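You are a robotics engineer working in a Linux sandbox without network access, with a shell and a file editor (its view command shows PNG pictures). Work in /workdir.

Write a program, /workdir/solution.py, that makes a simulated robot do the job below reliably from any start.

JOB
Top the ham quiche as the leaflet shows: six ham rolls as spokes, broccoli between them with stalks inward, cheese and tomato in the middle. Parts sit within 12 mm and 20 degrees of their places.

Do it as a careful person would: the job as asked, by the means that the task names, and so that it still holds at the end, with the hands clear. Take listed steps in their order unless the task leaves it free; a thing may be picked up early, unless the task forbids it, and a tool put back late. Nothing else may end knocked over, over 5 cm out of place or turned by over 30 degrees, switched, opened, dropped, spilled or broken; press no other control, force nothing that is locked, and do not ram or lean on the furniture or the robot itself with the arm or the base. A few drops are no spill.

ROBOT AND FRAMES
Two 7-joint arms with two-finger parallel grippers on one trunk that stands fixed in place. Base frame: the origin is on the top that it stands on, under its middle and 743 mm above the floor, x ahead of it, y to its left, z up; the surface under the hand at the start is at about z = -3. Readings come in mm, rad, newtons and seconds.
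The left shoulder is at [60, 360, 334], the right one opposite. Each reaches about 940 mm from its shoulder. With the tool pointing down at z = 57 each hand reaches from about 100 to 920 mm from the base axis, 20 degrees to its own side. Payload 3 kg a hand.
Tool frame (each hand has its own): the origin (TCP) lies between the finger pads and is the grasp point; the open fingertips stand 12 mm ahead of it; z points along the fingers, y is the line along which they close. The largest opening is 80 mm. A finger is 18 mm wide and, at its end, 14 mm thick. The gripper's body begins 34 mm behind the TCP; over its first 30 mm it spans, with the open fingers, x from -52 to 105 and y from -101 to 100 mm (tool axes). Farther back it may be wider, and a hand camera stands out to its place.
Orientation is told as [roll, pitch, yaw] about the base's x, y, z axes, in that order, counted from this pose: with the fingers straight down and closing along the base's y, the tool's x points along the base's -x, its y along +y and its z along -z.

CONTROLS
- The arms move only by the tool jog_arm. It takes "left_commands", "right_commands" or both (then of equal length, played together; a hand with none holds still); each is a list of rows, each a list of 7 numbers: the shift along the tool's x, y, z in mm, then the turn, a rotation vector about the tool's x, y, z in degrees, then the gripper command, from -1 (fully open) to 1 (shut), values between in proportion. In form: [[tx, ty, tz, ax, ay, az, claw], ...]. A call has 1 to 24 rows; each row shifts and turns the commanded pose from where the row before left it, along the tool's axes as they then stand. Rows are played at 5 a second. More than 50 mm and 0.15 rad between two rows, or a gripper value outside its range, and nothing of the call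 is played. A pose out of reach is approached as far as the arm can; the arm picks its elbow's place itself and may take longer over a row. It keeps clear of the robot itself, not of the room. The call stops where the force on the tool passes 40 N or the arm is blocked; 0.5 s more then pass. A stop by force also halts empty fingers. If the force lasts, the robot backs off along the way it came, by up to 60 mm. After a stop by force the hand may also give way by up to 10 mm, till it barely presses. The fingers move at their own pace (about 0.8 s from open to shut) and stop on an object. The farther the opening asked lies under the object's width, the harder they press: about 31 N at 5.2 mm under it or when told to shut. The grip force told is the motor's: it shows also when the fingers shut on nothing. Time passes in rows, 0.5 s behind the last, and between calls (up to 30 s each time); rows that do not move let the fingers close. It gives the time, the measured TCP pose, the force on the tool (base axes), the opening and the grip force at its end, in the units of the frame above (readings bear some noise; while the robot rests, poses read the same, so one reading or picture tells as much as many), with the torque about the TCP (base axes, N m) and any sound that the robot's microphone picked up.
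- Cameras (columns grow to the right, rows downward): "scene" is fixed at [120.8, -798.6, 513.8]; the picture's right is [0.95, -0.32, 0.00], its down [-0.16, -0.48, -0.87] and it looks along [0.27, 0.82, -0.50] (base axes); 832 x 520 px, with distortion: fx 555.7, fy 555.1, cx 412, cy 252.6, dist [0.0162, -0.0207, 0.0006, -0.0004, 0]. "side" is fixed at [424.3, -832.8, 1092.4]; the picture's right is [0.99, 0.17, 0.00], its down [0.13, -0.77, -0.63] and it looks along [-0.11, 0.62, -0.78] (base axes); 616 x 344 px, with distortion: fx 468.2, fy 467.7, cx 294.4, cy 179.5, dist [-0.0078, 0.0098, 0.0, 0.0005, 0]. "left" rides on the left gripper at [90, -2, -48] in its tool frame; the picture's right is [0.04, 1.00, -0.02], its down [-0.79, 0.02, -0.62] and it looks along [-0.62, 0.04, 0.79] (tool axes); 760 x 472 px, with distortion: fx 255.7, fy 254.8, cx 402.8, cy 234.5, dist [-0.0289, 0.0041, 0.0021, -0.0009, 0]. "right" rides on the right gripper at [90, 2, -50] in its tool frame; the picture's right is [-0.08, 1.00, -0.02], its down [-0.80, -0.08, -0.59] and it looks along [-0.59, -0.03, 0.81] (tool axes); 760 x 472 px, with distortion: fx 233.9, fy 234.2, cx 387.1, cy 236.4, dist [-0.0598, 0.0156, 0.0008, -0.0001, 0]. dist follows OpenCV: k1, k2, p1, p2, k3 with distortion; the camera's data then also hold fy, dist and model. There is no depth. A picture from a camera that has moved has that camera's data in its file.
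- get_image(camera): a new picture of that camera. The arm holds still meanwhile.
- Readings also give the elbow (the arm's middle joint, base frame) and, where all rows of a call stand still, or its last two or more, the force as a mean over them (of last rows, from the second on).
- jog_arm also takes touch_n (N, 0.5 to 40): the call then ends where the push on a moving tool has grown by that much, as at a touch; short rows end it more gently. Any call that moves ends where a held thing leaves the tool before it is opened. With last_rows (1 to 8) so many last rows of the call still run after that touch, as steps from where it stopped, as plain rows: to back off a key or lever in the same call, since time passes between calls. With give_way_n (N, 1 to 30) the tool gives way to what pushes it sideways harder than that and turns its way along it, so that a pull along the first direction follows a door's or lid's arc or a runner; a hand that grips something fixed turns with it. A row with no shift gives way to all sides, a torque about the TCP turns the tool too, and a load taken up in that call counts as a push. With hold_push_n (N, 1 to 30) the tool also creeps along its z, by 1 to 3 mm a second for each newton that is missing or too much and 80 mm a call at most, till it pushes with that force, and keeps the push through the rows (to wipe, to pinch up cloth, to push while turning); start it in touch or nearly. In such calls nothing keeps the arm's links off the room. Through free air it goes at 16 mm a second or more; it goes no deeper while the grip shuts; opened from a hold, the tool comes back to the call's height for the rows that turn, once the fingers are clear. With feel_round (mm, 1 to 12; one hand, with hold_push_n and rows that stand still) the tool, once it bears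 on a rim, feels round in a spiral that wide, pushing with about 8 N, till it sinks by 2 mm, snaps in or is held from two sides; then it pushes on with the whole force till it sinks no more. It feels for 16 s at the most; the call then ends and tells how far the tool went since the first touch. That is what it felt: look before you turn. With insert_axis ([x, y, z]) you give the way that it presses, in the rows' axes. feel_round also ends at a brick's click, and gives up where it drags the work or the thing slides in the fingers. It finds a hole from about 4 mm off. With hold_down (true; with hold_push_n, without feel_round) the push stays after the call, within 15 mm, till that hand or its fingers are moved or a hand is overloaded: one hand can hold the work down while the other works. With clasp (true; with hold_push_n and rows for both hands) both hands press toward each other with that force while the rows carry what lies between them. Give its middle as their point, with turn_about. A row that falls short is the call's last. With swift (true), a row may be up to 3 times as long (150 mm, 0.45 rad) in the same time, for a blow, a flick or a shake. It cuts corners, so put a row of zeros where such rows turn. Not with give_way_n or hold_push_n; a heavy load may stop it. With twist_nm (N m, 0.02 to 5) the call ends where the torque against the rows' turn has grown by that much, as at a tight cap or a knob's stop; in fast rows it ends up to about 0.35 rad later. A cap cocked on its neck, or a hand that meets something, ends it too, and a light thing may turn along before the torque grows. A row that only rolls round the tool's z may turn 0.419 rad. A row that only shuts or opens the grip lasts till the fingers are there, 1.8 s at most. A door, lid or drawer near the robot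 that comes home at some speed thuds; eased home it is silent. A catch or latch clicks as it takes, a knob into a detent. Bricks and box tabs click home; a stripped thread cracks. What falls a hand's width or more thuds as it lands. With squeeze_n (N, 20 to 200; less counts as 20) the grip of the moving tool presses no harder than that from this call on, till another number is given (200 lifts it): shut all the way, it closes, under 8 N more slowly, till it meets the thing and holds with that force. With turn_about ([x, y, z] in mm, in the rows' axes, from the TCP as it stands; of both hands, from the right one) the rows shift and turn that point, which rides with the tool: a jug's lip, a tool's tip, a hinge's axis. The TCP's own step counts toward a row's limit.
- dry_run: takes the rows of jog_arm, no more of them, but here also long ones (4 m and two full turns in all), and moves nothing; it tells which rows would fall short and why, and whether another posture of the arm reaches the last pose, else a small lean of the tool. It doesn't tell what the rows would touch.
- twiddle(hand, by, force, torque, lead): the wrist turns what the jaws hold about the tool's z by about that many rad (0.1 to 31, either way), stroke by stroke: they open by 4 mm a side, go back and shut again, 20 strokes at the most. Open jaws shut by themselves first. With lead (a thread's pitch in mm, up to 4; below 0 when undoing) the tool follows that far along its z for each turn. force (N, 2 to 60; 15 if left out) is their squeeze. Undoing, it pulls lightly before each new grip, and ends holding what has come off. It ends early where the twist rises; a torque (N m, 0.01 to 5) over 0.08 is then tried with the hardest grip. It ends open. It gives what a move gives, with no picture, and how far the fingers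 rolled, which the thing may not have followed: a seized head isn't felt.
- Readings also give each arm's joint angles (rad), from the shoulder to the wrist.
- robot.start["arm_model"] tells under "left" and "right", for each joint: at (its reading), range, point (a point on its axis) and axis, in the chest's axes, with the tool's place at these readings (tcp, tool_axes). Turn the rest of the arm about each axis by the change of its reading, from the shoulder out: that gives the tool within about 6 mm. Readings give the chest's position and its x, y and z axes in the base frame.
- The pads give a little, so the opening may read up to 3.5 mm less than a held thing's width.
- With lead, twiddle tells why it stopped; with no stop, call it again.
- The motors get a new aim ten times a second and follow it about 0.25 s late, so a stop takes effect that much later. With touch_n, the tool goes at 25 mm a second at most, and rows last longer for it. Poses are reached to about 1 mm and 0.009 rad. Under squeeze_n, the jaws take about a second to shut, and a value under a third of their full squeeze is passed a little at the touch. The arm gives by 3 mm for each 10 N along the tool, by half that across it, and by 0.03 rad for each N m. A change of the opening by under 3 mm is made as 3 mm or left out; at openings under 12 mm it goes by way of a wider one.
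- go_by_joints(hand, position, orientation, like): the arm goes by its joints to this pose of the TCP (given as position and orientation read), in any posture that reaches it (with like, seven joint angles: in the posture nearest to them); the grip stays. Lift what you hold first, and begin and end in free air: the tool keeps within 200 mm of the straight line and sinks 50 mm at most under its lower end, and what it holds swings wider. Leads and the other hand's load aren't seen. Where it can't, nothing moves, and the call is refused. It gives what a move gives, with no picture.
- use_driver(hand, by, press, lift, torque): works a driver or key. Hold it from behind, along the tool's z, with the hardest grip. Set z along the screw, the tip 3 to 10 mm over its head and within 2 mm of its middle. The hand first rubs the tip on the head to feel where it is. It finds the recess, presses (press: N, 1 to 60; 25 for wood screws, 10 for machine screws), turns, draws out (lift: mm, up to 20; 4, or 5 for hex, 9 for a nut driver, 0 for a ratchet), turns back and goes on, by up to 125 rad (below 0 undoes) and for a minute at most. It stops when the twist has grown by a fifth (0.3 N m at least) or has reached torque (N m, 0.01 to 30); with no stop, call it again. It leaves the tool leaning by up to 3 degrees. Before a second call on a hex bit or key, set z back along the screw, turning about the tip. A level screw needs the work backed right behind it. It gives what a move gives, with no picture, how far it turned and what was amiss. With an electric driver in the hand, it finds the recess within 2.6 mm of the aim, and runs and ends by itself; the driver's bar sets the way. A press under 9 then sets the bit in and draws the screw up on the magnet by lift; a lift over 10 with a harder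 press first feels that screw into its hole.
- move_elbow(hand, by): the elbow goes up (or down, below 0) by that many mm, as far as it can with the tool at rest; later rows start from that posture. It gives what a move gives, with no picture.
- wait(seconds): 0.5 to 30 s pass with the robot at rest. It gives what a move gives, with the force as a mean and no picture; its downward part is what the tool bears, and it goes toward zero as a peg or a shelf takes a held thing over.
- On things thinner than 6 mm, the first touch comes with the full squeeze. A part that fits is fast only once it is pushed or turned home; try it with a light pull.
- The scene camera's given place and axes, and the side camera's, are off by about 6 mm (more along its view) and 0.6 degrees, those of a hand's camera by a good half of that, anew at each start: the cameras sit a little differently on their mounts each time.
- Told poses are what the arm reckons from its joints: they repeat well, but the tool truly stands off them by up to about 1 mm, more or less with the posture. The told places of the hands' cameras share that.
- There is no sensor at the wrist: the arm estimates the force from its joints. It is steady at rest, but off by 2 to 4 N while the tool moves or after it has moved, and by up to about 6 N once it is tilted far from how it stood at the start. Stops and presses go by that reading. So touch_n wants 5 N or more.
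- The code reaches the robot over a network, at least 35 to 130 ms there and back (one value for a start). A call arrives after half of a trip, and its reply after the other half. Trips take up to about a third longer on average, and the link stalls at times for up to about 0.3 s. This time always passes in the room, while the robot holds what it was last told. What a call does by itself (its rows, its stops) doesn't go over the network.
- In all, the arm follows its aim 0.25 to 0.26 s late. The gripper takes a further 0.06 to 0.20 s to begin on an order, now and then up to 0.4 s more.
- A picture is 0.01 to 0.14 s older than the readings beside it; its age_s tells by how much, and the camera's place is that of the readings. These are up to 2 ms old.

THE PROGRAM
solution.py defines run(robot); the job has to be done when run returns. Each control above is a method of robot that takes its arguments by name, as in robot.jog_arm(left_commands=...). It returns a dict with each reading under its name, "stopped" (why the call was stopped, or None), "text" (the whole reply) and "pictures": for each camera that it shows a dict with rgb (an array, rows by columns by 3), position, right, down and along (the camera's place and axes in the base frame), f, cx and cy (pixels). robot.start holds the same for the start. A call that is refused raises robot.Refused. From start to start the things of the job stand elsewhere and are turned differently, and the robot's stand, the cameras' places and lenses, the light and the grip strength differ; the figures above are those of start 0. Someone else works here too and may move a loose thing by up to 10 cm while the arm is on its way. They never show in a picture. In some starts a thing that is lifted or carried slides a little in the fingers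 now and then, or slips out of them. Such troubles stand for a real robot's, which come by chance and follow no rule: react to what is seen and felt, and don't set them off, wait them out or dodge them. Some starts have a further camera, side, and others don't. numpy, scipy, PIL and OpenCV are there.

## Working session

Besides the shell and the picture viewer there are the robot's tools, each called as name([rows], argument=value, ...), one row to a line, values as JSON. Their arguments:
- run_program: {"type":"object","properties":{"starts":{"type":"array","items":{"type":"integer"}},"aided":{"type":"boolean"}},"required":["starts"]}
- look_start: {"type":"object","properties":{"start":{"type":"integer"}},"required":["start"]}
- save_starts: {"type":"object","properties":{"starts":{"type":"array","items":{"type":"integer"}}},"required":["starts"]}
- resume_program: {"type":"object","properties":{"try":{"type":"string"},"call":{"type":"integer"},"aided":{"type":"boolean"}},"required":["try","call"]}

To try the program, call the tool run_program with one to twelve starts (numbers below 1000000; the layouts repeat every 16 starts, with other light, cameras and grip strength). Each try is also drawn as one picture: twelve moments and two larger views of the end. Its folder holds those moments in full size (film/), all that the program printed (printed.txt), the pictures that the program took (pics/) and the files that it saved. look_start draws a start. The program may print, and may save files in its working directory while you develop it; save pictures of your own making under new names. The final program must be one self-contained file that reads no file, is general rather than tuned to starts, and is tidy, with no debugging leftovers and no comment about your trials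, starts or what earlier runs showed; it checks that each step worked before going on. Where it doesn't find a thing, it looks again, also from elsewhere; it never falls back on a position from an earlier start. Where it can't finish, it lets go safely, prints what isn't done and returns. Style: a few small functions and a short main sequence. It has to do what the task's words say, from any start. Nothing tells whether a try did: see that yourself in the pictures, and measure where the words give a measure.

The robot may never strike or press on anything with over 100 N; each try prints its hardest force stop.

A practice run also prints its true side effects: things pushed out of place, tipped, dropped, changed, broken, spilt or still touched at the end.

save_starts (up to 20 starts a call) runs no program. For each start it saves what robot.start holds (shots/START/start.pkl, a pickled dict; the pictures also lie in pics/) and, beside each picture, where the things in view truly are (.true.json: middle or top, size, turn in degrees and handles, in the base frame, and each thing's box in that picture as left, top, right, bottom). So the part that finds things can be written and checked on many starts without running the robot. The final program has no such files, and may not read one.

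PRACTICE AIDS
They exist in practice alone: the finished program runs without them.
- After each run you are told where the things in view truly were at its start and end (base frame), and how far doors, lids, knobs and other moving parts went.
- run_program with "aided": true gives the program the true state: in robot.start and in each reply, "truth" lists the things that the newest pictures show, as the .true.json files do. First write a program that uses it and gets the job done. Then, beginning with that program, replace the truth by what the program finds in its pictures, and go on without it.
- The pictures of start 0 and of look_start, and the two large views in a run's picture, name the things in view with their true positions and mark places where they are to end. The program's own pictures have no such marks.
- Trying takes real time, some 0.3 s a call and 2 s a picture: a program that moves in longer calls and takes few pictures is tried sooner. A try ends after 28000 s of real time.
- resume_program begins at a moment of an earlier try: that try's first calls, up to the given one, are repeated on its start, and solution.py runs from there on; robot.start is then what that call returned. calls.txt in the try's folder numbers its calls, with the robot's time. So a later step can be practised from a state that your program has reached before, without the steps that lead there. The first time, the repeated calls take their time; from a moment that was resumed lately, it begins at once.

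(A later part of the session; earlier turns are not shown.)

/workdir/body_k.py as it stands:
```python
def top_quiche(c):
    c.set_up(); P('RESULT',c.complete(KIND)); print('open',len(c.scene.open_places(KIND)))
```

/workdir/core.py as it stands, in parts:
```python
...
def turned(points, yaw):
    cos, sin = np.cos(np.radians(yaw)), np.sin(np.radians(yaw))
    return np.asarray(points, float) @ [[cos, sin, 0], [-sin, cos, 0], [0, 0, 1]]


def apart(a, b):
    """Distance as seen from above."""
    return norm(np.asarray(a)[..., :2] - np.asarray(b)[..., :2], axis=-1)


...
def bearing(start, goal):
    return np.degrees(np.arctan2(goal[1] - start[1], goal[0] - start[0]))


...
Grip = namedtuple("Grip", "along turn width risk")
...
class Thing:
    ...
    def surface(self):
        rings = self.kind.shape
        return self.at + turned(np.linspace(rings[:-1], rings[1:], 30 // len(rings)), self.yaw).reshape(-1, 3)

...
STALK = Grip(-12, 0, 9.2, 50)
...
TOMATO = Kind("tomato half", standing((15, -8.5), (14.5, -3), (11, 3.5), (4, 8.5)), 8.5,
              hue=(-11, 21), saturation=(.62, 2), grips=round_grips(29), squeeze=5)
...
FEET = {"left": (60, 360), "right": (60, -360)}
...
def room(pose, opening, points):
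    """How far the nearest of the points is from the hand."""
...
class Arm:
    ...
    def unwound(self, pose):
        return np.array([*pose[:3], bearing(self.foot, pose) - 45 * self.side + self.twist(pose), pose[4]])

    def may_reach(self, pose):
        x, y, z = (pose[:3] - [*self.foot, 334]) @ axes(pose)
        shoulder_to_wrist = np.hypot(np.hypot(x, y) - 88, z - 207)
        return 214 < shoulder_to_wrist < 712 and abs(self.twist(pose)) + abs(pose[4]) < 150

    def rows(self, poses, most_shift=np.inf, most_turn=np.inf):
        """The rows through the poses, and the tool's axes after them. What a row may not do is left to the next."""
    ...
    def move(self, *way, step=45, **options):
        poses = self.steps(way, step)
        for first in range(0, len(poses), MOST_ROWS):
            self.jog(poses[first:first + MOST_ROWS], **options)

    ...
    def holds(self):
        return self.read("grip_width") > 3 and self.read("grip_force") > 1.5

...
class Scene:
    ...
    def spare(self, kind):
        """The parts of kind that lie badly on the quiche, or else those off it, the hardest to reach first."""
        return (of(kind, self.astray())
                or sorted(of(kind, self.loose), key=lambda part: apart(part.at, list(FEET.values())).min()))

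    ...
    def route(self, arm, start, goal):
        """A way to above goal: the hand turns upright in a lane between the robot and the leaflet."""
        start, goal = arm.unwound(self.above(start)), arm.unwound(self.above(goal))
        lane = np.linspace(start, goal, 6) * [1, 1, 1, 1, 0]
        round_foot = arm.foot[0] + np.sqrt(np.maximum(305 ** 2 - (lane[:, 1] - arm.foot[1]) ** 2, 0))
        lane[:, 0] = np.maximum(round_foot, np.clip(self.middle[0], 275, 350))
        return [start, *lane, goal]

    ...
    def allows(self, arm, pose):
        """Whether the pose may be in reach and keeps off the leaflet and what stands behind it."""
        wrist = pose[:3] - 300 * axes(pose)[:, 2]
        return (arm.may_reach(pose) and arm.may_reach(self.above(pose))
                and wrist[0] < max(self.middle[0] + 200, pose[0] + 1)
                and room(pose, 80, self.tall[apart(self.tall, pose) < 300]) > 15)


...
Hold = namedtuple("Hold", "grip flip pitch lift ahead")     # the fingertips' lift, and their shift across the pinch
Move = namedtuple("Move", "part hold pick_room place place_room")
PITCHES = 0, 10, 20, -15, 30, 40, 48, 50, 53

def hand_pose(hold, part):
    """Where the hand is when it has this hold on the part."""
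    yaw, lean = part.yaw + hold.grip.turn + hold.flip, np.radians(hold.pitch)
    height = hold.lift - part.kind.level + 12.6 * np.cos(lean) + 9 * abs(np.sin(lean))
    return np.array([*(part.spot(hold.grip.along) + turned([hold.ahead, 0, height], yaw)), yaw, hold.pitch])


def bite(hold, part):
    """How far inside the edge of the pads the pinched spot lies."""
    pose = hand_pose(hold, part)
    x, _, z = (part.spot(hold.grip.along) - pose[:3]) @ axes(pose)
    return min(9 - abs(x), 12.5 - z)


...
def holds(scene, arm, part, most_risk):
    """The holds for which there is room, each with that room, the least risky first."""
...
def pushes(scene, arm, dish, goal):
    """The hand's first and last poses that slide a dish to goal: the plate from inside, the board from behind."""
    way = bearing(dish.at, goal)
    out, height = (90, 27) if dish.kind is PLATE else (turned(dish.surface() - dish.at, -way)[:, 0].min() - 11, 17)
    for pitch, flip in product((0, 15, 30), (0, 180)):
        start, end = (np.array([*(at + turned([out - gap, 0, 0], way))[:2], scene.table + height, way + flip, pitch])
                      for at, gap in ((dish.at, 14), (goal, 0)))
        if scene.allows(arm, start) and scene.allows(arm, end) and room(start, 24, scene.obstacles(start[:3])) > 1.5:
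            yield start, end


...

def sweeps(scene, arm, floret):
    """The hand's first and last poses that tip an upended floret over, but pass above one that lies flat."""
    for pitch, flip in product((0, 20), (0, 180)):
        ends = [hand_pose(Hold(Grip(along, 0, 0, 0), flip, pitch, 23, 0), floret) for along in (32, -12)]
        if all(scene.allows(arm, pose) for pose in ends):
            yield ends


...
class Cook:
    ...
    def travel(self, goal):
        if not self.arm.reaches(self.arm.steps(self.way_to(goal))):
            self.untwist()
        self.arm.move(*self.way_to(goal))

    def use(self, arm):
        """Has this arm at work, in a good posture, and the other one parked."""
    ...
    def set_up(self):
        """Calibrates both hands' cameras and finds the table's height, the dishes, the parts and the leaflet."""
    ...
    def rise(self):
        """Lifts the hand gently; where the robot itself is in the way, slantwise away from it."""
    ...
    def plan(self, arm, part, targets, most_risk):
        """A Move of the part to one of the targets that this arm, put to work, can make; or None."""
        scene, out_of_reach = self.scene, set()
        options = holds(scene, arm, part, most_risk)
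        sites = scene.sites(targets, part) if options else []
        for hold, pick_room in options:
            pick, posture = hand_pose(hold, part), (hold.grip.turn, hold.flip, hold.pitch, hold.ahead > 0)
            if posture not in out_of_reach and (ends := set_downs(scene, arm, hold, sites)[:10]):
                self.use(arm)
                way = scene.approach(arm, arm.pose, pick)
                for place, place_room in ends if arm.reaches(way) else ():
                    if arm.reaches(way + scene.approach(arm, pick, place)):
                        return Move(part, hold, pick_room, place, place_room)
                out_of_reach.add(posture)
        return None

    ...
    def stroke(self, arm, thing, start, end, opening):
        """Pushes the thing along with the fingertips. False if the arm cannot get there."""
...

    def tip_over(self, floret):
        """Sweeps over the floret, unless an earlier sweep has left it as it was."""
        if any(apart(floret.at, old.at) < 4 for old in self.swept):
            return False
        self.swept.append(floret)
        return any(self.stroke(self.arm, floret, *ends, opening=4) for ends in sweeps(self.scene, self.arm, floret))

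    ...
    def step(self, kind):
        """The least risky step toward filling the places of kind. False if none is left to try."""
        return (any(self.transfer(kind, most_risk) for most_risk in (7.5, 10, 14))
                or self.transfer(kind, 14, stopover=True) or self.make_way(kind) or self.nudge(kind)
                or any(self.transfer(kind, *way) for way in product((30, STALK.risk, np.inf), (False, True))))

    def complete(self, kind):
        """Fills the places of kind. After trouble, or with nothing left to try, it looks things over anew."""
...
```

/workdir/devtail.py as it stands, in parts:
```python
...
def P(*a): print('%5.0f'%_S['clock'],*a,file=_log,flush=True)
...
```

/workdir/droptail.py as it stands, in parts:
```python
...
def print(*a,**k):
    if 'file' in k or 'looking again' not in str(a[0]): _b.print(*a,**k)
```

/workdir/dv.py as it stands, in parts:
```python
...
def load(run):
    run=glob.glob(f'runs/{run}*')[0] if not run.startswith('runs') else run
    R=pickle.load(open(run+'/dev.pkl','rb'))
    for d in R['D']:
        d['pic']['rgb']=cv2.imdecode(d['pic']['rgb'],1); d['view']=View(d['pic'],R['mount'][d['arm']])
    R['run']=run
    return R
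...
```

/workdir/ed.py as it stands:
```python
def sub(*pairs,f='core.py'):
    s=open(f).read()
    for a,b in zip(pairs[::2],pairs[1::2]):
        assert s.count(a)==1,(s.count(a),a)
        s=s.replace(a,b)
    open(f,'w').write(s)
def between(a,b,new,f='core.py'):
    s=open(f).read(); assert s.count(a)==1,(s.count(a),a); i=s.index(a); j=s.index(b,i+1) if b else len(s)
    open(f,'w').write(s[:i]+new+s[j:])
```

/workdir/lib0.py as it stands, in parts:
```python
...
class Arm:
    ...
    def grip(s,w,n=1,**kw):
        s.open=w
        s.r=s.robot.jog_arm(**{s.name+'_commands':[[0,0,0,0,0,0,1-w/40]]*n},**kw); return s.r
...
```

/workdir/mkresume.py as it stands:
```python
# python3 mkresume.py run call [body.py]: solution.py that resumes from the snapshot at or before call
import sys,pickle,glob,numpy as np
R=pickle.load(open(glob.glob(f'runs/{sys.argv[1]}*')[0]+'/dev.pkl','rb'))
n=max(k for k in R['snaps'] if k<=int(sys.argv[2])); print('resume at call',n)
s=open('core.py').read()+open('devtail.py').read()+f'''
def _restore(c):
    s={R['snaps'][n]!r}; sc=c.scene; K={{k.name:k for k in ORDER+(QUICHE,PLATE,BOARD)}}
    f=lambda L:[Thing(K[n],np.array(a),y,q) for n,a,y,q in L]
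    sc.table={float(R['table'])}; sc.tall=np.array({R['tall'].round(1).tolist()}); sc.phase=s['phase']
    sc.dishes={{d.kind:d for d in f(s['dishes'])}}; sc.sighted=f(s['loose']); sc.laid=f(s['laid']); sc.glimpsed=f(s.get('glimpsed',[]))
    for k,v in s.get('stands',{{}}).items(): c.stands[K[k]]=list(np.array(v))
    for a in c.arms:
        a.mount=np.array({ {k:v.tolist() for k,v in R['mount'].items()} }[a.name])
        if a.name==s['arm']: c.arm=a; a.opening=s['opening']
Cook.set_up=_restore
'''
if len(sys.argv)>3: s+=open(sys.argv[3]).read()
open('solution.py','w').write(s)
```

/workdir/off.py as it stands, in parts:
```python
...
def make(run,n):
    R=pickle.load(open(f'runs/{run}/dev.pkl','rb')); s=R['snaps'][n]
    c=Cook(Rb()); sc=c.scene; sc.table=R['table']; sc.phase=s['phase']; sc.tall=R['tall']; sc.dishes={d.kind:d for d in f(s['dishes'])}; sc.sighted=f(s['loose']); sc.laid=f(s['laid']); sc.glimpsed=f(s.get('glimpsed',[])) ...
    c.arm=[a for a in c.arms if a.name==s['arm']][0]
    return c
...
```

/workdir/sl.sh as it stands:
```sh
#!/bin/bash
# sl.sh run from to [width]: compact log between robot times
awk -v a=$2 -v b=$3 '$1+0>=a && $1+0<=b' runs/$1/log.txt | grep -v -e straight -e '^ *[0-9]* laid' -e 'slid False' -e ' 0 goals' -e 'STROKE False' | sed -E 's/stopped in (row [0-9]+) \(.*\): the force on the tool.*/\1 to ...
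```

```bash
cd /workdir && cat > e3.py <<'E'
from ed import *
sub('''def sweeps(scene, arm, floret):
''','''def rakes(scene, arm, part, foot):
    """The wide open hand's first and last poses in which one finger draws a part away from an arm's foot."""
    obstacles, facing = scene.obstacles(part.at), replace(part, yaw=bearing(foot, part.at))
    for ahead, turn, side, pitch in product((3, 8), (45, 35, 25), (1, -1), (48, 53)):
        pose = hand_pose(Hold(Grip(0, side * turn, 0, 0), 0, pitch, 2.5, ahead), facing)
        way = np.r_[turned([0, -side, 0], pose[3]), 0, 0]
        start = pose + way * (36 + ((part.surface() - part.at) @ way[:3]).min())
        poses = np.linspace(start, start + 35 * way, 4)
        if all(scene.allows(arm, pose) and room(pose, 80, obstacles) > 1 for pose in poses):
            yield start, poses[-1]


def sweeps(scene, arm, floret):
''',
'''    def tip_over(self, floret):
''','''    def rake(self, kind):
        return any(self.stroke(arm, part, *ends, opening=80) for part in self.scene.spare(kind) for arm in self.arms
                   if apart(part.at, arm.foot) < 150 for ends in rakes(self.scene, arm, part, arm.foot))

    def tip_over(self, floret):
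''',
'''product((30, STALK.risk, np.inf), (False, True))))
''','''product((30, STALK.risk, np.inf), (False, True)))
                or self.rake(kind))
''')
E
python3 e3.py; cat off.py | head -30 | cut -c1-220; grep -E 'SLIDE|STROKE True|loose -1' runs/075_start336/log.txt | tail -8 | sed -E 's/q\[[^ ]* //' | cut -c1-140
```

```text
# offline planner check on step snapshots: python3 off.py run:call ...
import sys,pickle,time,numpy as np
from core import *
import core
K={k.name:k for k in ORDER+(QUICHE,PLATE,BOARD)}
f=lambda L:[Thing(K[n],np.array(a),y,q) for n,a,y,q in L]
class Rb:
    Refused=KeyError
    start={f'{n}_{k}':v for n in FEET for k,v in dict(position=[300,0,150],orientation=[0,0,0]).items()}
def reach(a,way):
    a.n+=1
    for p in way:
        if not a.may_reach(p): return False
        for ft in FEET.values():
            pts=p[:3]+np.array([[108,0,-34],[0,100,-40],[0,-100,-40]])@axes(p).T
            if (apart(pts,ft)<[84,100,100]).any(): return False
    return True
Arm.reaches=reach; Arm.n=0
Cook.use=lambda c,a:setattr(c,'arm',a)
Cook.pick=lambda c,m:print('  MOVE',c.arm.name,m.part.kind.name[0],m.part.at.round(),round(m.part.yaw),m.hold.grip[:2],m.hold[1:],'room %.1f bite %.1f'%(m.pick_room,bite(m.hold,m.part)),m.place.round().astype(int),end=' 
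Cook.put=Cook.let_go=Cook.travel=lambda *a:None
Arm.lower=lambda a,p,**k:print('  SLIDE',a.name,p.round(),end=' '); Arm.move=lambda a,p,**k:k and print('to',p[:2].round(),end=' ')
def make(run,n):
    R=pickle.load(open(f'runs/{run}/dev.pkl','rb')); s=R['snaps'][n]
    c=Cook(Rb()); sc=c.scene; sc.table=R['table']; sc.phase=s['phase']; sc.tall=R['tall']; sc.dishes={d.kind:d for d in f(s['dishes'])}; sc.sighted=f(s['loose']); sc.laid=f(s['laid']); sc.glimpsed=f(s.get('glimpsed',[]))
    c.arm=[a for a in c.arms if a.name==s['arm']][0]
    return c
def go(c):
    kind=next(k for k in ORDER if c.scene.open_places(k)); t=time.time()
    print(c.step(kind),'dry',sum(a.n for a in c.arms),'%.0fs'%(time.time()-t))
 1816 SLIDE call 1392 B[331.0,-269.9,2.5]104(0.88) 1 goals [[372.2, -259.9, 2.5]]
 1838 STROKE True left B[331.0,-269.9,2.5]104(0.88) [214.0, -299.0, 14.0, 194.0, 0.0] [269.0, -285.0]
 1882 loose -1 B[370.0,-260.5,2.5]104(0.86) t[167.9,-313.1,6.0]0(0.67)
 1975 SLIDE call 1537 B[370.0,-260.5,2.5]104(0.86) 0 goals []
 2201 loose -1 B[369.9,-260.5,2.5]104(0.86) t[167.8,-313.0,6.0]0(0.69)
 2295 SLIDE call 1991 B[369.9,-260.5,2.5]104(0.86) 0 goals []
 2433 SLIDE call 2273 p[315.3,367.5,21.5]0(0.59) 2 goals [[317.2, 311.1, 21.5]]
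 2454 STROKE True left p[315.3,367.5,21.5]0(0.59) [318.0, 292.0, 24.0, -88.0, 30.0] [320.0, 221.0]
```

```bash
cd /workdir && python3 - <<'E'
from ed import *
sub('obstacles, facing = scene.obstacles(part.at), replace','obstacles, facing = scene.obstacles(part.at, part), replace')
E
cat > body_r.py <<'E'
def top_quiche(c):
    c.set_up(); r=c.rake(TOMATO); P('RAKE',r)
    if r: print(c.complete(TOMATO))
E
python3 mkresume.py 075_start336 1537 body_r.py; python3 - <<'E'
from off import *
R=pickle.load(open('runs/075_start336/dev.pkl','rb')); n=max(k for k in R['snaps'] if k<=1537)
c=make('075_start336',n); p=c.scene.spare(TOMATO)[0]; a=c.arms[1]
for s,e in rakes(c.scene,a,p,a.foot): print(s.round().astype(int),e[:2].round(),round(apart(s,a.foot)),end='; ')
E
```

```text
resume at call 1443
[ 189 -318   15   68   53] [ 221. -331.] 135; [ 187 -322   15   58   53] [ 217. -340.] 133; [ 175 -293   15  -12   53] [ 182. -259.] 133; [ 186 -325   15   48   48] [ 212. -348.] 130; [ 186 -325   15   48   53] [ 212. -348.] 130; [ 171 -292   15   -2   48] [ 172. -257.] 130; [ 171 -292   15   -2   53] [ 172. -257.] 130; [ 190 -313   15   68   53] [ 223. -326.] 138; [ 190 -317   15   58   48] [ 220. -336.] 137; [ 190 -317   15   58   53] [ 220. -336.] 137; [ 180 -294   15  -12   48] [ 187. -260.] 137; [ 180 -294   15  -12   53] [ 187. -260.] 137; [ 189 -321   15   48   48] [ 215. -344.] 135; [ 189 -321   15   48   53] [ 215. -344.] 135; [ 176 -292   15   -2   48] [ 177. -257.] 135; [ 176 -292   15   -2   53] [ 177. -257.] 135; 
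```

resume_program(try="075_start336", call=1443)

```text
start 336: the program ran to its end; ended at 1910 s after 18 calls; force stops 0; side effects: none; picture: runs/076_start336/film.png
truly, at the start (base frame, mm): ham quiche middle [319.0, 38.0, 21.0], turned -94.0 degrees; broccoli floret middle [218.0, 446.0, 6.0], turned -37.0 degrees; broccoli floret middle [256.0, 342.0, 10.0], turned 97.0 degrees; broccoli floret middle [291.0, 257.0, 10.0], turned -69.0 degrees; broccoli floret middle [348.0, 337.0, 10.0], turned 173.0 degrees; broccoli floret middle [340.0, 272.0, 10.0], turned 31.0 degrees; ham roll middle [281.0, -192.0, 15.0], turned -155.0 degrees; ham roll middle [286.0, -252.0, 15.0], turned -172.0 degrees; ham roll middle [290.0, -299.0, 15.0], turned 171.0 degrees; ham roll middle [356.0, -150.0, 15.0], turned -159.0 degrees; ham roll middle [367.0, -205.0, 15.0], turned 83.0 degrees; ham roll middle [359.0, -263.0, 15.0], turned 172.0 degrees; goat cheese round middle [371.0, -354.0, 14.0], turned -142.0 degrees; cherry tomato half middle [193.0, -373.0, 6.0], turned -118.0 degrees; quiche leaflet middle [583.0, 21.0, 130.0], turned -88.0 degrees; window handle middle [795.0, -437.0, 484.0], turned to 0.0 degrees (shut 0.0, open 90.0)
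truly, at the end (base frame, mm): ham quiche middle [319.0, 38.0, 21.0], turned -94.0 degrees; broccoli floret middle [259.0, 42.0, 32.0], turned 176.0 degrees; broccoli floret middle [348.0, -20.0, 32.0], turned -69.0 degrees; broccoli floret middle [284.0, -14.0, 32.0], turned -123.0 degrees; broccoli floret middle [384.0, 33.0, 32.0], turned -3.0 degrees; broccoli floret middle [355.0, 90.0, 32.0], turned 56.0 degrees; broccoli floret middle [294.0, 95.0, 32.0], turned 116.0 degrees; ham roll middle [369.0, 5.0, 31.0], turned -34.0 degrees; ham roll middle [324.0, 95.0, 31.0], turned -94.0 degrees; ham roll middle [315.0, -18.0, 31.0], turned -94.0 degrees; ham roll middle [269.0, 13.0, 31.0], turned -154.0 degrees; ham roll middle [273.0, 68.0, 31.0], turned 146.0 degrees; ham roll middle [368.0, 62.0, 31.0], turned -154.0 degrees; goat cheese round middle [320.0, 37.0, 30.0], turned -116.0 degrees; cherry tomato half middle [167.0, -313.0, 6.0], turned -121.0 degrees; quiche leaflet middle [583.0, 21.0, 130.0], turned -88.0 degrees
truly, parts that move: window handle turns from 0 (shut) to 90 (open) degrees: 0 at the start, 0 to 0 on the way, 0 at the end
The quiche is topped.
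```

```bash
cd /workdir && ./sl.sh 076_start336 0 9000 150 | grep -v plan | head -20; head -16 runs/076_start336/dry.txt | sed -E "s/^[0-9]+ [0-9]+ \('(\w)\w+', \[[^]]*\], (\[[^]]*\])\).*short: (row [0-9,]*) \(row [0-9]+: ([^;]*); short by ([0-9.]+) mm and ([0-9.]+).*/\1 \2 \3 \4 \5 \6/; s/\.0\b//g; s/the arm would meet the//" | cut -c1-120
```

```text
 1907 RAKE False
 1907 END real 12s cpu 1s
3 13 ('right', [189, -318, 69, 68, 53], [221, -331, 15, 68, 53]) right hand would fall short: row 8, 9, 10, 11, 12 (row 
4 13 ('right', [187, -322, 69, 58, 53], [217, -340, 15, 58, 53]) right hand would fall short: row 8, 9, 10, 11, 12 (row 
5 13 ('right', [175, -293, 69, -12, 53], [182, -259, 15, -12, 53]) right hand would fall short: row 8, 9, 10, 11, 12, 13
6 13 ('right', [186, -325, 69, 48, 48], [212, -348, 15, 48, 48]) right hand would fall short: row 8, 9, 10, 11, 12, 13 (
7 13 ('right', [186, -325, 69, 48, 53], [212, -348, 15, 48, 53]) right hand would fall short: row 8, 9, 10, 11, 12, 13 (
8 13 ('right', [171, -292, 69, -2, 48], [172, -257, 15, -2, 48]) right hand would fall short: row 8, 9, 10, 11, 12, 13 (
9 13 ('right', [171, -292, 69, -2, 53], [172, -257, 15, -2, 53]) right hand would fall short: row 8, 9, 10, 11, 12, 13 (
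10 13 ('right', [190, -313, 69, 68, 53], [223, -326, 15, 68, 53]) right hand would fall short: row 8, 9, 10, 11, 12 (row
11 13 ('right', [190, -317, 69, 58, 48], [220, -336, 15, 58, 48]) right hand would fall short: row 8, 9, 10, 11, 12 (row
12 13 ('right', [190, -317, 69, 58, 53], [220, -336, 15, 58, 53]) right hand would fall short: row 8, 9, 10, 11, 12 (row
13 13 ('right', [180, -294, 69, -12, 48], [187, -260, 15, -12, 48]) right hand would fall short: row 8, 9, 10, 11, 12 (r
14 13 ('right', [180, -294, 69, -12, 53], [187, -260, 15, -12, 53]) right hand would fall short: row 8, 9, 10, 11, 12 (r
15 13 ('right', [189, -321, 69, 48, 48], [215, -344, 15, 48, 48]) right hand would fall short: row 8, 9, 10, 11, 12 (row
16 13 ('right', [189, -321, 69, 48, 53], [215, -344, 15, 48, 53]) right hand would fall short: row 8, 9, 10, 11, 12 (row
17 13 ('right', [176, -292, 69, -2, 48], [177, -257, 15, -2, 48]) right hand would fall short: row 9, 10, 11, 12 (row 9:
18 13 ('right', [176, -292, 69, -2, 53], [177, -257, 15, -2, 53]) right hand would fall short: row 9, 10, 11, 12 (row 9:
```

```bash
cd /workdir && cat > body_map.py <<'E'
import re
def top_quiche(c):
    c.set_up(); sc=c.scene; foot=np.array([*FEET['right'],0])
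    for arm,cases in (c.arms[1],[(b,t,p) for b in (24,) for p in (40,48,53,60) for t in (-60,-45,-30,-15,0,15,30,45,60)]+[(b,t,50) for b in (-30,0,60) for t in (-30,0,30)]),(c.arms[0],[(24,t,p) for p,ts in ((0,(180,150,210)),(-15,(180,150,210)),(-20,(180,)),(30,(30,60)),(50,(30,45,60))) for t in ts]):
        c.use(arm); o=[]
        for b,t,p in cases:
            res=[]
            for z in 15,85:
                P_=lambda r:arm.unwound([*(foot+turned([r,0,z],b)),b+t,p])
                rs=np.r_[220,190,np.arange(165,99,-5)]
                way=sc.route(arm,arm.pose,P_(220))+[P_(r) for r in rs]
                tx=arm.robot.dry_run(**arm.rows(way)[0])['text']; m=re.search(r'short: row ([\d, ]+)',tx)
                bad=[int(x) for x in m[1].replace(',',' ').split()] if m else []
                ok=[r for i,r in enumerate(rs) if i+9 not in bad]; res.append(min(ok,default=0))
            o.append('b%d t%d p%d:%d/%d;'%(b,t,p,*res))
        print(arm.name,*o)
E
python3 mkresume.py 075_start336 1537 body_map.py
```

```text
resume at call 1443
```

resume_program(try="075_start336", call=1443)

```text
start 336: the program ran to its end; ended at 1931 s after 120 calls; force stops 0; side effects: none; picture: runs/077_start336/film.png
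truly, at the start (base frame, mm): ham quiche middle [319.0, 38.0, 21.0], turned -94.0 degrees; broccoli floret middle [218.0, 446.0, 6.0], turned -37.0 degrees; broccoli floret middle [256.0, 342.0, 10.0], turned 97.0 degrees; broccoli floret middle [291.0, 257.0, 10.0], turned -69.0 degrees; broccoli floret middle [348.0, 337.0, 10.0], turned 173.0 degrees; broccoli floret middle [340.0, 272.0, 10.0], turned 31.0 degrees; ham roll middle [281.0, -192.0, 15.0], turned -155.0 degrees; ham roll middle [286.0, -252.0, 15.0], turned -172.0 degrees; ham roll middle [290.0, -299.0, 15.0], turned 171.0 degrees; ham roll middle [356.0, -150.0, 15.0], turned -159.0 degrees; ham roll middle [367.0, -205.0, 15.0], turned 83.0 degrees; ham roll middle [359.0, -263.0, 15.0], turned 172.0 degrees; goat cheese round middle [371.0, -354.0, 14.0], turned -142.0 degrees; cherry tomato half middle [193.0, -373.0, 6.0], turned -118.0 degrees; quiche leaflet middle [583.0, 21.0, 130.0], turned -88.0 degrees; window handle middle [795.0, -437.0, 484.0], turned to 0.0 degrees (shut 0.0, open 90.0)
truly, at the end (base frame, mm): ham quiche middle [319.0, 38.0, 21.0], turned -94.0 degrees; broccoli floret middle [259.0, 42.0, 32.0], turned 176.0 degrees; broccoli floret middle [348.0, -20.0, 32.0], turned -69.0 degrees; broccoli floret middle [284.0, -14.0, 32.0], turned -123.0 degrees; broccoli floret middle [384.0, 33.0, 32.0], turned -3.0 degrees; broccoli floret middle [355.0, 90.0, 32.0], turned 56.0 degrees; broccoli floret middle [294.0, 95.0, 32.0], turned 116.0 degrees; ham roll middle [369.0, 5.0, 31.0], turned -34.0 degrees; ham roll middle [324.0, 95.0, 31.0], turned -94.0 degrees; ham roll middle [315.0, -18.0, 31.0], turned -94.0 degrees; ham roll middle [269.0, 13.0, 31.0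], turned -154.0 degrees; ham roll middle [273.0, 68.0, 31.0], turned 146.0 degrees; ham roll middle [368.0, 62.0, 31.0], turned -154.0 degrees; goat cheese round middle [320.0, 37.0, 30.0], turned -116.0 degrees; cherry tomato half middle [167.0, -313.0, 6.0], turned -121.0 degrees; floret plate middle [315.0, 367.0, 10.0], turned -89.0 degrees
truly, parts that move: window handle turns from 0 (shut) to 90 (open) degrees: 0 at the start, 0 to 0 on the way, 0 at the end
right b24 t-60 p40:155/155; b24 t-45 p40:140/145; b24 t-30 p40:145/135; b24 t-15 p40:145/120; b24 t0 p40:145/110; b24 t15 p40:145/125; b24 t30 p40:145/135; b24 t45 p40:140/150; b24 t60 p40:165/165; b24 t-60 p48:150/155; b24 t-45 p48:130/145; b24 t-30 p48:135/135; b24 t-15 p48:135/120; b24 t0 p48:130/110; b24 t15 p48:135/125; b24 t30 p48:135/135; b24 t45 p48:135/150; b24 t60 p48:155/160; b24 t-60 p53:145/155; b24 t-45 p53:125/145; b24 t-30 p53:125/135; b24 t-15 p53:125/120; b24 t0 p53:120/115; b24 t15 p53:125/125; b24 t30 p53:125/140; b24 t45 p53:130/150; b24 t60 p53:155/160; b24 t-60 p60:140/155; b24 t-45 p60:120/150; b24 t-30 p60:115/135; b24 t-15 p60:110/120; b24 t0 p60:110/110; b24 t15 p60:110/125; b24 t30 p60:115/140; b24 t45 p60:125/150; b24 t60 p60:150/160; b-30 t-30 p50:125/125; b-30 t0 p50:120/105; b-30 t30 p50:125/130; b0 t-30 p50:130/130; b0 t0 p50:125/110; b0 t30 p50:130/135; b60 t-30 p50:130/135; b60 t0 p50:130/110; b60 t30 p50:130/135;
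left b24 t180 p0:160/160; b24 t150 p0:160/160; b24 t210 p0:160/165; b24 t180 p-15:145/145; b24 t150 p-15:150/150; b24 t210 p-15:145/145; b24 t180 p-20:140/140; b24 t30 p30:160/145; b24 t60 p30:190/190; b24 t30 p50:130/130; b24 t45 p50:130/135; b24 t60 p50:155/155;
The quiche is topped.
```

```bash
cd /workdir && cp core_075.py core.py; cat > body_map.py <<'E'
def top_quiche(c):
    c.set_up(); sc=c.scene; arm=c.arms[1]; c.use(arm); arm.opening=40
    for p in 40,53,58,63,70:
        pose=np.array([230,-480,sc.table+10,-30,p]); c.travel(pose+[0,0,20,0,0]); arm.move(pose+[0,0,25+max(p-55,0)*1.5,0,0])
        try: arm.move(pose,step=1,touch_n=6)
        except Trouble: pass
        r=arm.robot.wait(seconds=1); l=np.radians(p)
        print(p,'z %.1f'%(r['right_position'][2]-sc.table),'pitch %.1f'%np.degrees(r['right_orientation'][1]),r['right_wrist_force'],r['right_torque'],'model tip %.1f box %.1f'%(12.6*np.cos(l)+9*np.sin(l),52*np.sin(l)-45*np.cos(l)))
        c.rise()
E
python3 mkresume.py 075_start336 1537 body_map.py
```

```text
resume at call 1443
```

resume_program(try="075_start336", call=1443)

```text
start 336: the program ran to its end; ended at 1989 s after 34 calls; force stops 0; side effects: none; picture: runs/078_start336/film.png
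truly, at the start (base frame, mm): ham quiche middle [319.0, 38.0, 21.0], turned -94.0 degrees; broccoli floret middle [218.0, 446.0, 6.0], turned -37.0 degrees; broccoli floret middle [256.0, 342.0, 10.0], turned 97.0 degrees; broccoli floret middle [291.0, 257.0, 10.0], turned -69.0 degrees; broccoli floret middle [348.0, 337.0, 10.0], turned 173.0 degrees; broccoli floret middle [340.0, 272.0, 10.0], turned 31.0 degrees; ham roll middle [281.0, -192.0, 15.0], turned -155.0 degrees; ham roll middle [286.0, -252.0, 15.0], turned -172.0 degrees; ham roll middle [290.0, -299.0, 15.0], turned 171.0 degrees; ham roll middle [356.0, -150.0, 15.0], turned -159.0 degrees; ham roll middle [367.0, -205.0, 15.0], turned 83.0 degrees; ham roll middle [359.0, -263.0, 15.0], turned 172.0 degrees; goat cheese round middle [371.0, -354.0, 14.0], turned -142.0 degrees; cherry tomato half middle [193.0, -373.0, 6.0], turned -118.0 degrees; quiche leaflet middle [583.0, 21.0, 130.0], turned -88.0 degrees; window handle middle [795.0, -437.0, 484.0], turned to 0.0 degrees (shut 0.0, open 90.0)
truly, at the end (base frame, mm): ham quiche middle [319.0, 38.0, 21.0], turned -94.0 degrees; broccoli floret middle [259.0, 42.0, 32.0], turned 176.0 degrees; broccoli floret middle [348.0, -20.0, 32.0], turned -69.0 degrees; broccoli floret middle [284.0, -14.0, 32.0], turned -123.0 degrees; broccoli floret middle [384.0, 33.0, 32.0], turned -3.0 degrees; broccoli floret middle [355.0, 90.0, 32.0], turned 56.0 degrees; broccoli floret middle [294.0, 95.0, 32.0], turned 116.0 degrees; ham roll middle [369.0, 5.0, 31.0], turned -34.0 degrees; ham roll middle [324.0, 95.0, 31.0], turned -94.0 degrees; ham roll middle [315.0, -18.0, 31.0], turned -94.0 degrees; ham roll middle [269.0, 13.0, 31.0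], turned -154.0 degrees; ham roll middle [273.0, 68.0, 31.0], turned 146.0 degrees; ham roll middle [368.0, 62.0, 31.0], turned -154.0 degrees; goat cheese round middle [320.0, 37.0, 30.0], turned -116.0 degrees; cherry tomato half middle [167.0, -313.0, 6.0], turned -121.0 degrees; ham board middle [370.0, -260.0, 2.0], turned -76.0 degrees
truly, parts that move: window handle turns from 0 (shut) to 90 (open) degrees: 0 at the start, 0 to 0 on the way, 0 at the end
40 z 15.0 pitch 40.1 [2.3, -1.2, 1.8] [0.06, 0.35, 0.03] model tip 15.4 box -1.0
53 z 14.2 pitch 53.0 [3.5, -0.8, 3.6] [-0.07, 0.21, 0.04] model tip 14.8 box 14.4
58 z 19.9 pitch 57.9 [3.1, -1.8, 3.2] [0.12, 0.25, -0.07] model tip 14.3 box 20.3
63 z 25.6 pitch 62.9 [3.4, -3.5, 2.9] [0.04, 0.09, -0.13] model tip 13.7 box 25.9
70 z 33.0 pitch 70.0 [3.4, -3.2, 3.2] [-0.04, 0.28, -0.11] model tip 12.8 box 33.5
The quiche is topped.
```

```bash
cd /workdir; python3 - <<'E'
from off import *
c=make('075_start336',1443); p=c.scene.spare(TOMATO)[0]; a=c.arms[1]
print(*['%d,p%d,l%.1f,a%d r%.0f b%.1f;'%(h.grip.turn+h.flip,*h[2:],apart(hand_pose(h,p),a.foot),bite(h,p)) for h,f in holds(c.scene,a,p,np.inf)])
for pi in 53,56:
  for l in 2.5,5: print(pi,l,[round(bite(Hold(TOMATO.grips[0],0,pi,l,x),p),1) for x in (0,3,6,9)])
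for r in 110,115,120,125: print(r,[(pi,a.may_reach(np.array([60+r,-360,15,0,pi])),a.may_reach(np.array([60+r,-360,88,0,pi]))) for pi in (48,53,56)])
E
grep -E "right.*-3[01][0-9]\.0, 1[0-9]\.0, (15|30)\.0, 53" runs/075_start336/dry.txt | head -3 | cut -c1-330
```

```text
30,p53,l2.5,a3 r121 b3.8; 15,p53,l2.5,a3 r121 b3.8; 30,p53,l2.5,a6 r124 b2.4; 15,p53,l2.5,a6 r124 b2.4; 45,p53,l2.5,a3 r120 b3.8; 0,p53,l2.5,a3 r120 b3.8; 30,p50,l2.5,a3 r121 b4.0; 60,p53,l2.5,a3 r120 b3.8; 45,p53,l2.5,a6 r123 b2.4; 345,p53,l2.5,a3 r120 b3.8; 30,p53,l2.5,a0 r118 b2.0; 15,p50,l2.5,a3 r121 b4.0; 0,p53,l2.5,a6 r123 b2.4; 15,p53,l2.5,a0 r118 b2.0; 30,p50,l5.0,a3 r121 b2.1; 30,p53,l5.0,a3 r121 b1.8; 30,p50,l2.5,a6 r124 b2.1; 60,p53,l2.5,a6 r123 b2.4; 15,p53,l5.0,a3 r121 b1.8; 15,p50,l5.0,a3 r121 b2.1; 15,p50,l2.5,a6 r124 b2.1; 345,p53,l2.5,a6 r122 b2.4; 45,p53,l2.5,a0 r118 b2.0; 45,p53,l5.0,a3 r120 b1.8; 60,p53,l2.5,a0 r118 b2.0; 0,p53,l5.0,a3 r120 b1.8; 60,p53,l5.0,a3 r120 b1.8; 0,p53,l2.5,a0 r118 b2.0; 45,p50,l2.5,a6 r123 b2.1; 345,p53,l5.0,a3 r120 b1.8; 45,p50,l5.0,a3 r120 b2.1; 30,p48,l5.0,a3 r121 b2.4; 0,p50,l2.5,a3 r120 b4.0; 45,p50,l2.5,a3 r120 b4.0; 60,p50,l2.5,a6 r123 b2.1; 30,p50,l2.5,a0 r118 b2.1; 345,p53,l2.5,a0 r118 b2.0; 30,p48,l2.5,a6 r124 b1.9; 0,p50,l2.5,a6 r123 b2.1; 15,p48,l5.0,a3 r121 b2.4; 0,p50,l5.0,a3 r120 b2.1; 15,p48,l2.5,a6 r124 b1.9; 15,p50,l2.5,a0 r118 b2.1; 30,p48,l2.5,a3 r121 b4.2; 15,p48,l2.5,a3 r121 b4.2; 0,p48,l2.5,a6 r123 b1.9; 0,p50,l2.5,a0 r118 b2.1; 45,p48,l2.5,a6 r123 b1.9; 45,p48,l5.0,a3 r120 b2.4; 45,p50,l2.5,a0 r118 b2.1; 45,p48,l2.5,a3 r120 b4.2; 30,p48,l2.5,a0 r118 b2.2; 15,p48,l2.5,a0 r118 b2.2;
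53 2.5 [np.float64(2.0), np.float64(3.8), np.float64(2.4), np.float64(0.0)]
53 5 [np.float64(-0.0), np.float64(1.8), np.float64(0.9), np.float64(-1.5)]
56 2.5 [np.float64(1.9), np.float64(3.6), np.float64(2.8), np.float64(0.3)]
56 5 [np.float64(-0.1), np.float64(1.6), np.float64(1.4), np.float64(-1.1)]
110 [(48, np.True_, np.False_), (53, np.True_, np.True_), (56, np.True_, np.True_)]
115 [(48, np.True_, np.True_), (53, np.True_, np.True_), (56, np.True_, np.True_)]
120 [(48, np.True_, np.True_), (53, np.True_, np.True_), (56, np.True_, np.True_)]
125 [(48, np.True_, np.True_), (53, np.True_, np.True_), (56, np.True_, np.True_)]
1180 12 ('right', [171.0, -311.0, 70.0, 30.0, 53.0], [171.0, -311.0, 17.0, 30.0, 53.0]) right hand would fall short: row 11, 12 (row 11: the arm would meet the robot's body; short by 13.0 mm and 0.0 rad; no clear posture reaches the last pose from here; it does with the tool turned by [-0.192, 0.105, 0.14] rad about the base axe
1181 12 ('right', [168.0, -313.0, 69.0, 30.0, 53.0], [168.0, -313.0, 15.0, 30.0, 53.0]) right hand would fall short: row 11, 12 (row 11: the arm would meet the robot's body; short by 16.0 mm and 0.0 rad; no clear posture reaches the last pose from here; it does with the tool turned by [-0.192, 0.105, 0.14] rad about the base axe
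1182 12 ('right', [171.0, -312.0, 70.0, 15.0, 53.0], [171.0, -312.0, 17.0, 15.0, 53.0]) right hand would fall short: row 11, 12 (row 11: the arm would meet the robot's body; short by 13.0 mm and 0.0 rad; no clear posture reaches the last pose from here; it does with the tool turned by [-0.157, 0.157, 0.14] rad about the base axe
```

```bash
cd /workdir && python3 - <<'E'
from ed import *
sub('PITCHES = 0, 10, 20, -15, 30, 40, 48, 50, 53','PITCHES = 0, 10, 20, -15, 30, 40, 48, 50, 53, 55, 57',
'''    height = hold.lift - part.kind.level + 12.6 * np.cos(lean) + 9 * abs(np.sin(lean))
''','''    fingertips, knuckle = 12.6 * np.cos(lean) + 9 * abs(np.sin(lean)), 52 * np.sin(lean) - 45 * np.cos(lean)
    height = max(fingertips + hold.lift, knuckle + .5) - part.kind.level
''','hold.pitch, hold.ahead > 0)','hold.pitch, max(hold.ahead, 0))')
E
sed 's/KIND/TOMATO/g' body_k.py > body_t.py; python3 mkresume.py 075_start336 1000 body_t.py
```

```text
resume at call 939
```

resume_program(try="075_start336", call=939)

```text
start 336: the program ran to its end; ended at 2000 s after 949 calls; force stops 0; side effects: none; picture: runs/079_start336/film.png
truly, at the start (base frame, mm): ham quiche middle [319.0, 38.0, 21.0], turned -94.0 degrees; broccoli floret middle [218.0, 446.0, 6.0], turned -37.0 degrees; broccoli floret middle [256.0, 342.0, 10.0], turned 97.0 degrees; broccoli floret middle [291.0, 257.0, 10.0], turned -69.0 degrees; broccoli floret middle [348.0, 337.0, 10.0], turned 173.0 degrees; broccoli floret middle [340.0, 272.0, 10.0], turned 31.0 degrees; ham roll middle [281.0, -192.0, 15.0], turned -155.0 degrees; ham roll middle [286.0, -252.0, 15.0], turned -172.0 degrees; ham roll middle [290.0, -299.0, 15.0], turned 171.0 degrees; ham roll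 middle [356.0, -150.0, 15.0], turned -159.0 degrees; ham roll middle [367.0, -205.0, 15.0], turned 83.0 degrees; ham roll middle [359.0, -263.0, 15.0], turned 172.0 degrees; goat cheese round middle [371.0, -354.0, 14.0], turned -142.0 degrees; cherry tomato half middle [193.0, -373.0, 6.0], turned -118.0 degrees; quiche leaflet middle [583.0, 21.0, 130.0], turned -88.0 degrees; window handle middle [795.0, -437.0, 484.0], turned to 0.0 degrees (shut 0.0, open 90.0)
truly, at the end (base frame, mm): ham quiche middle [319.0, 38.0, 21.0], turned -94.0 degrees; broccoli floret middle [259.0, 42.0, 32.0], turned 176.0 degrees; broccoli floret middle [348.0, -20.0, 32.0], turned -69.0 degrees; broccoli floret middle [284.0, -14.0, 32.0], turned -123.0 degrees; broccoli floret middle [384.0, 33.0, 32.0], turned -3.0 degrees; broccoli floret middle [355.0, 90.0, 32.0], turned 56.0 degrees; broccoli floret middle [294.0, 95.0, 32.0], turned 116.0 degrees; ham roll middle [369.0, 5.0, 31.0], turned -34.0 degrees; ham roll middle [324.0, 95.0, 31.0], turned -94.0 degrees; ham roll middle [315.0, -18.0, 31.0], turned -94.0 degrees; ham roll middle [269.0, 13.0, 31.0], turned -154.0 degrees; ham roll middle [273.0, 68.0, 31.0], turned 146.0 degrees; ham roll middle [368.0, 62.0, 31.0], turned -154.0 degrees; goat cheese round middle [320.0, 37.0, 30.0], turned -116.0 degrees; cherry tomato half middle [167.0, -313.0, 6.0], turned -121.0 degrees; floret plate middle [315.0, 367.0, 10.0], turned -89.0 degrees
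truly, parts that move: window handle turns from 0 (shut) to 90 (open) degrees: 0 at the start, 0 to 0 on the way, 0 at the end
open 1
The quiche is topped.
```

```bash
cd /workdir && ./sl.sh 079_start336 0 9000 150 | grep -v -e 'plan.*False' -e loose | head -24
```

```text
 1522 SLIDE call 77 B[330.5,-270.2,2.5]104(0.87) 1 goals [[372.2,-259.9,2.5]]
 1842 SLIDE call 590 B[331.1,-269.8,2.5]104(0.88) 1 goals [[372.2,-259.9,2.5]]
 1995 RESULT False
 1995 END real 748s cpu 114s
```

```bash
cd /workdir && python3 - <<'E'
from ed import *
sub('product((0, 15, 30), (0, 180))','product((0, 15, -15, 30), (0, 180))')
E
python3 mkresume.py 075_start336 1000 body_t.py; grep -E "right.*-3[01][0-9]\.0, [12][0-9]\.0, (15|30)\.0, 5[357]" runs/079_start336/dry.txt | sed -E "s/^[0-9]+ [0-9]+ \('(\w)\w+', \[[^]]*\], (\[[^]]*\])\).*short: (row [0-9, ]*) \(row [0-9]+: ([^;]*); short by ([0-9.]+) mm and ([0-9.]+).*/\2 \3 \5/; s/\.0\b//g" | sort -u | head -20 | cut -c1-100
```

```text
resume at call 939
[168, -313, 15, 15, 53] row 11, 12 15
[168, -313, 15, 15, 53] row 11, 12 16
[168, -313, 15, 30, 53] row 11, 12 15
[168, -313, 15, 30, 53] row 11, 12 16
[171, -311, 17, 30, 53] row 11, 12 12
[171, -311, 17, 30, 53] row 11, 12 13
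[171, -312, 17, 15, 53] row 11, 12 12
[171, -312, 17, 30, 53] row 11, 12 13
```

resume_program(try="075_start336", call=939)

```text
start 336: the program ran to its end; ended at 1667 s after 164 calls; force stops 0; side effects: none; picture: runs/080_start336/film.png
truly, at the start (base frame, mm): ham quiche middle [319.0, 38.0, 21.0], turned -94.0 degrees; broccoli floret middle [218.0, 446.0, 6.0], turned -37.0 degrees; broccoli floret middle [256.0, 342.0, 10.0], turned 97.0 degrees; broccoli floret middle [291.0, 257.0, 10.0], turned -69.0 degrees; broccoli floret middle [348.0, 337.0, 10.0], turned 173.0 degrees; broccoli floret middle [340.0, 272.0, 10.0], turned 31.0 degrees; ham roll middle [281.0, -192.0, 15.0], turned -155.0 degrees; ham roll middle [286.0, -252.0, 15.0], turned -172.0 degrees; ham roll middle [290.0, -299.0, 15.0], turned 171.0 degrees; ham roll middle [356.0, -150.0, 15.0], turned -159.0 degrees; ham roll middle [367.0, -205.0, 15.0], turned 83.0 degrees; ham roll middle [359.0, -263.0, 15.0], turned 172.0 degrees; goat cheese round middle [371.0, -354.0, 14.0], turned -142.0 degrees; cherry tomato half middle [193.0, -373.0, 6.0], turned -118.0 degrees; quiche leaflet middle [583.0, 21.0, 130.0], turned -88.0 degrees; window handle middle [795.0, -437.0, 484.0], turned to 0.0 degrees (shut 0.0, open 90.0)
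truly, at the end (base frame, mm): ham quiche middle [319.0, 38.0, 21.0], turned -94.0 degrees; broccoli floret middle [259.0, 42.0, 32.0], turned 176.0 degrees; broccoli floret middle [348.0, -20.0, 32.0], turned -69.0 degrees; broccoli floret middle [284.0, -14.0, 32.0], turned -123.0 degrees; broccoli floret middle [384.0, 33.0, 32.0], turned -3.0 degrees; broccoli floret middle [355.0, 90.0, 32.0], turned 56.0 degrees; broccoli floret middle [294.0, 95.0, 32.0], turned 116.0 degrees; ham roll middle [369.0, 5.0, 31.0], turned -34.0 degrees; ham roll middle [324.0, 95.0, 31.0], turned -94.0 degrees; ham roll middle [315.0, -18.0, 31.0], turned -94.0 degrees; ham roll middle [269.0, 13.0, 31.0], turned -154.0 degrees; ham roll middle [273.0, 68.0, 31.0], turned 146.0 degrees; ham roll middle [368.0, 62.0, 31.0], turned -154.0 degrees; goat cheese round middle [320.0, 37.0, 30.0], turned -116.0 degrees; cherry tomato half middle [320.0, 36.0, 45.0], turned -66.0 degrees; quiche leaflet middle [583.0, 21.0, 130.0], turned -88.0 degrees
truly, parts that move: window handle turns from 0 (shut) to 90 (open) degrees: 0 at the start, 0 to 0 on the way, 0 at the end
open 0
The quiche is topped.
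```

```bash
cd /workdir && ./sl.sh 080_start336 0 9000 150 | grep -v -e 'plan.*False' -e loose | head -24
```

```text
 1521 SLIDE call 77 B[330.5,-270.2,2.5]104(0.87) 1 goals [[372.2,-259.9,2.5]]
 1538   low [214.1,-299.2,14.5,194,-15] F [-0.1,-0.7,1.5] w 23 0.1
 1543 STROKE True left B[330.5,-270.2,2.5]104(0.87) [214,-299,14,194,-15] [269,-285]
 1543 slid True
 1628 plan right t[168.1,-313.3,6]0(0.71) 1 targets risk 10 True 4 dry 0s 
 1628 144 right t[168.1,-313.3,6]0(0.71) (0,30) (0,55,2.5,3) room 11.9 -> [320,41,58,86,55] room 11.9
 1639   low [170.5,-311.5,14.8,30,55] F [2.1,-1.1,3.8] w 41 0.1
 1641   grip 24 25.6 13.7
 1656   low [319.8,40.6,58.3,86,55] F [1.9,-0.7,4.4] w 25.6 13.7
 1667 RESULT True
 1667 END real 233s cpu 31s
```

```bash
cd /workdir && cp core.py core_081.py && cat core.py devtail.py > solution.py && python3 -c "import core" && awk 'length>120' core.py
```

```text
(no output)
```

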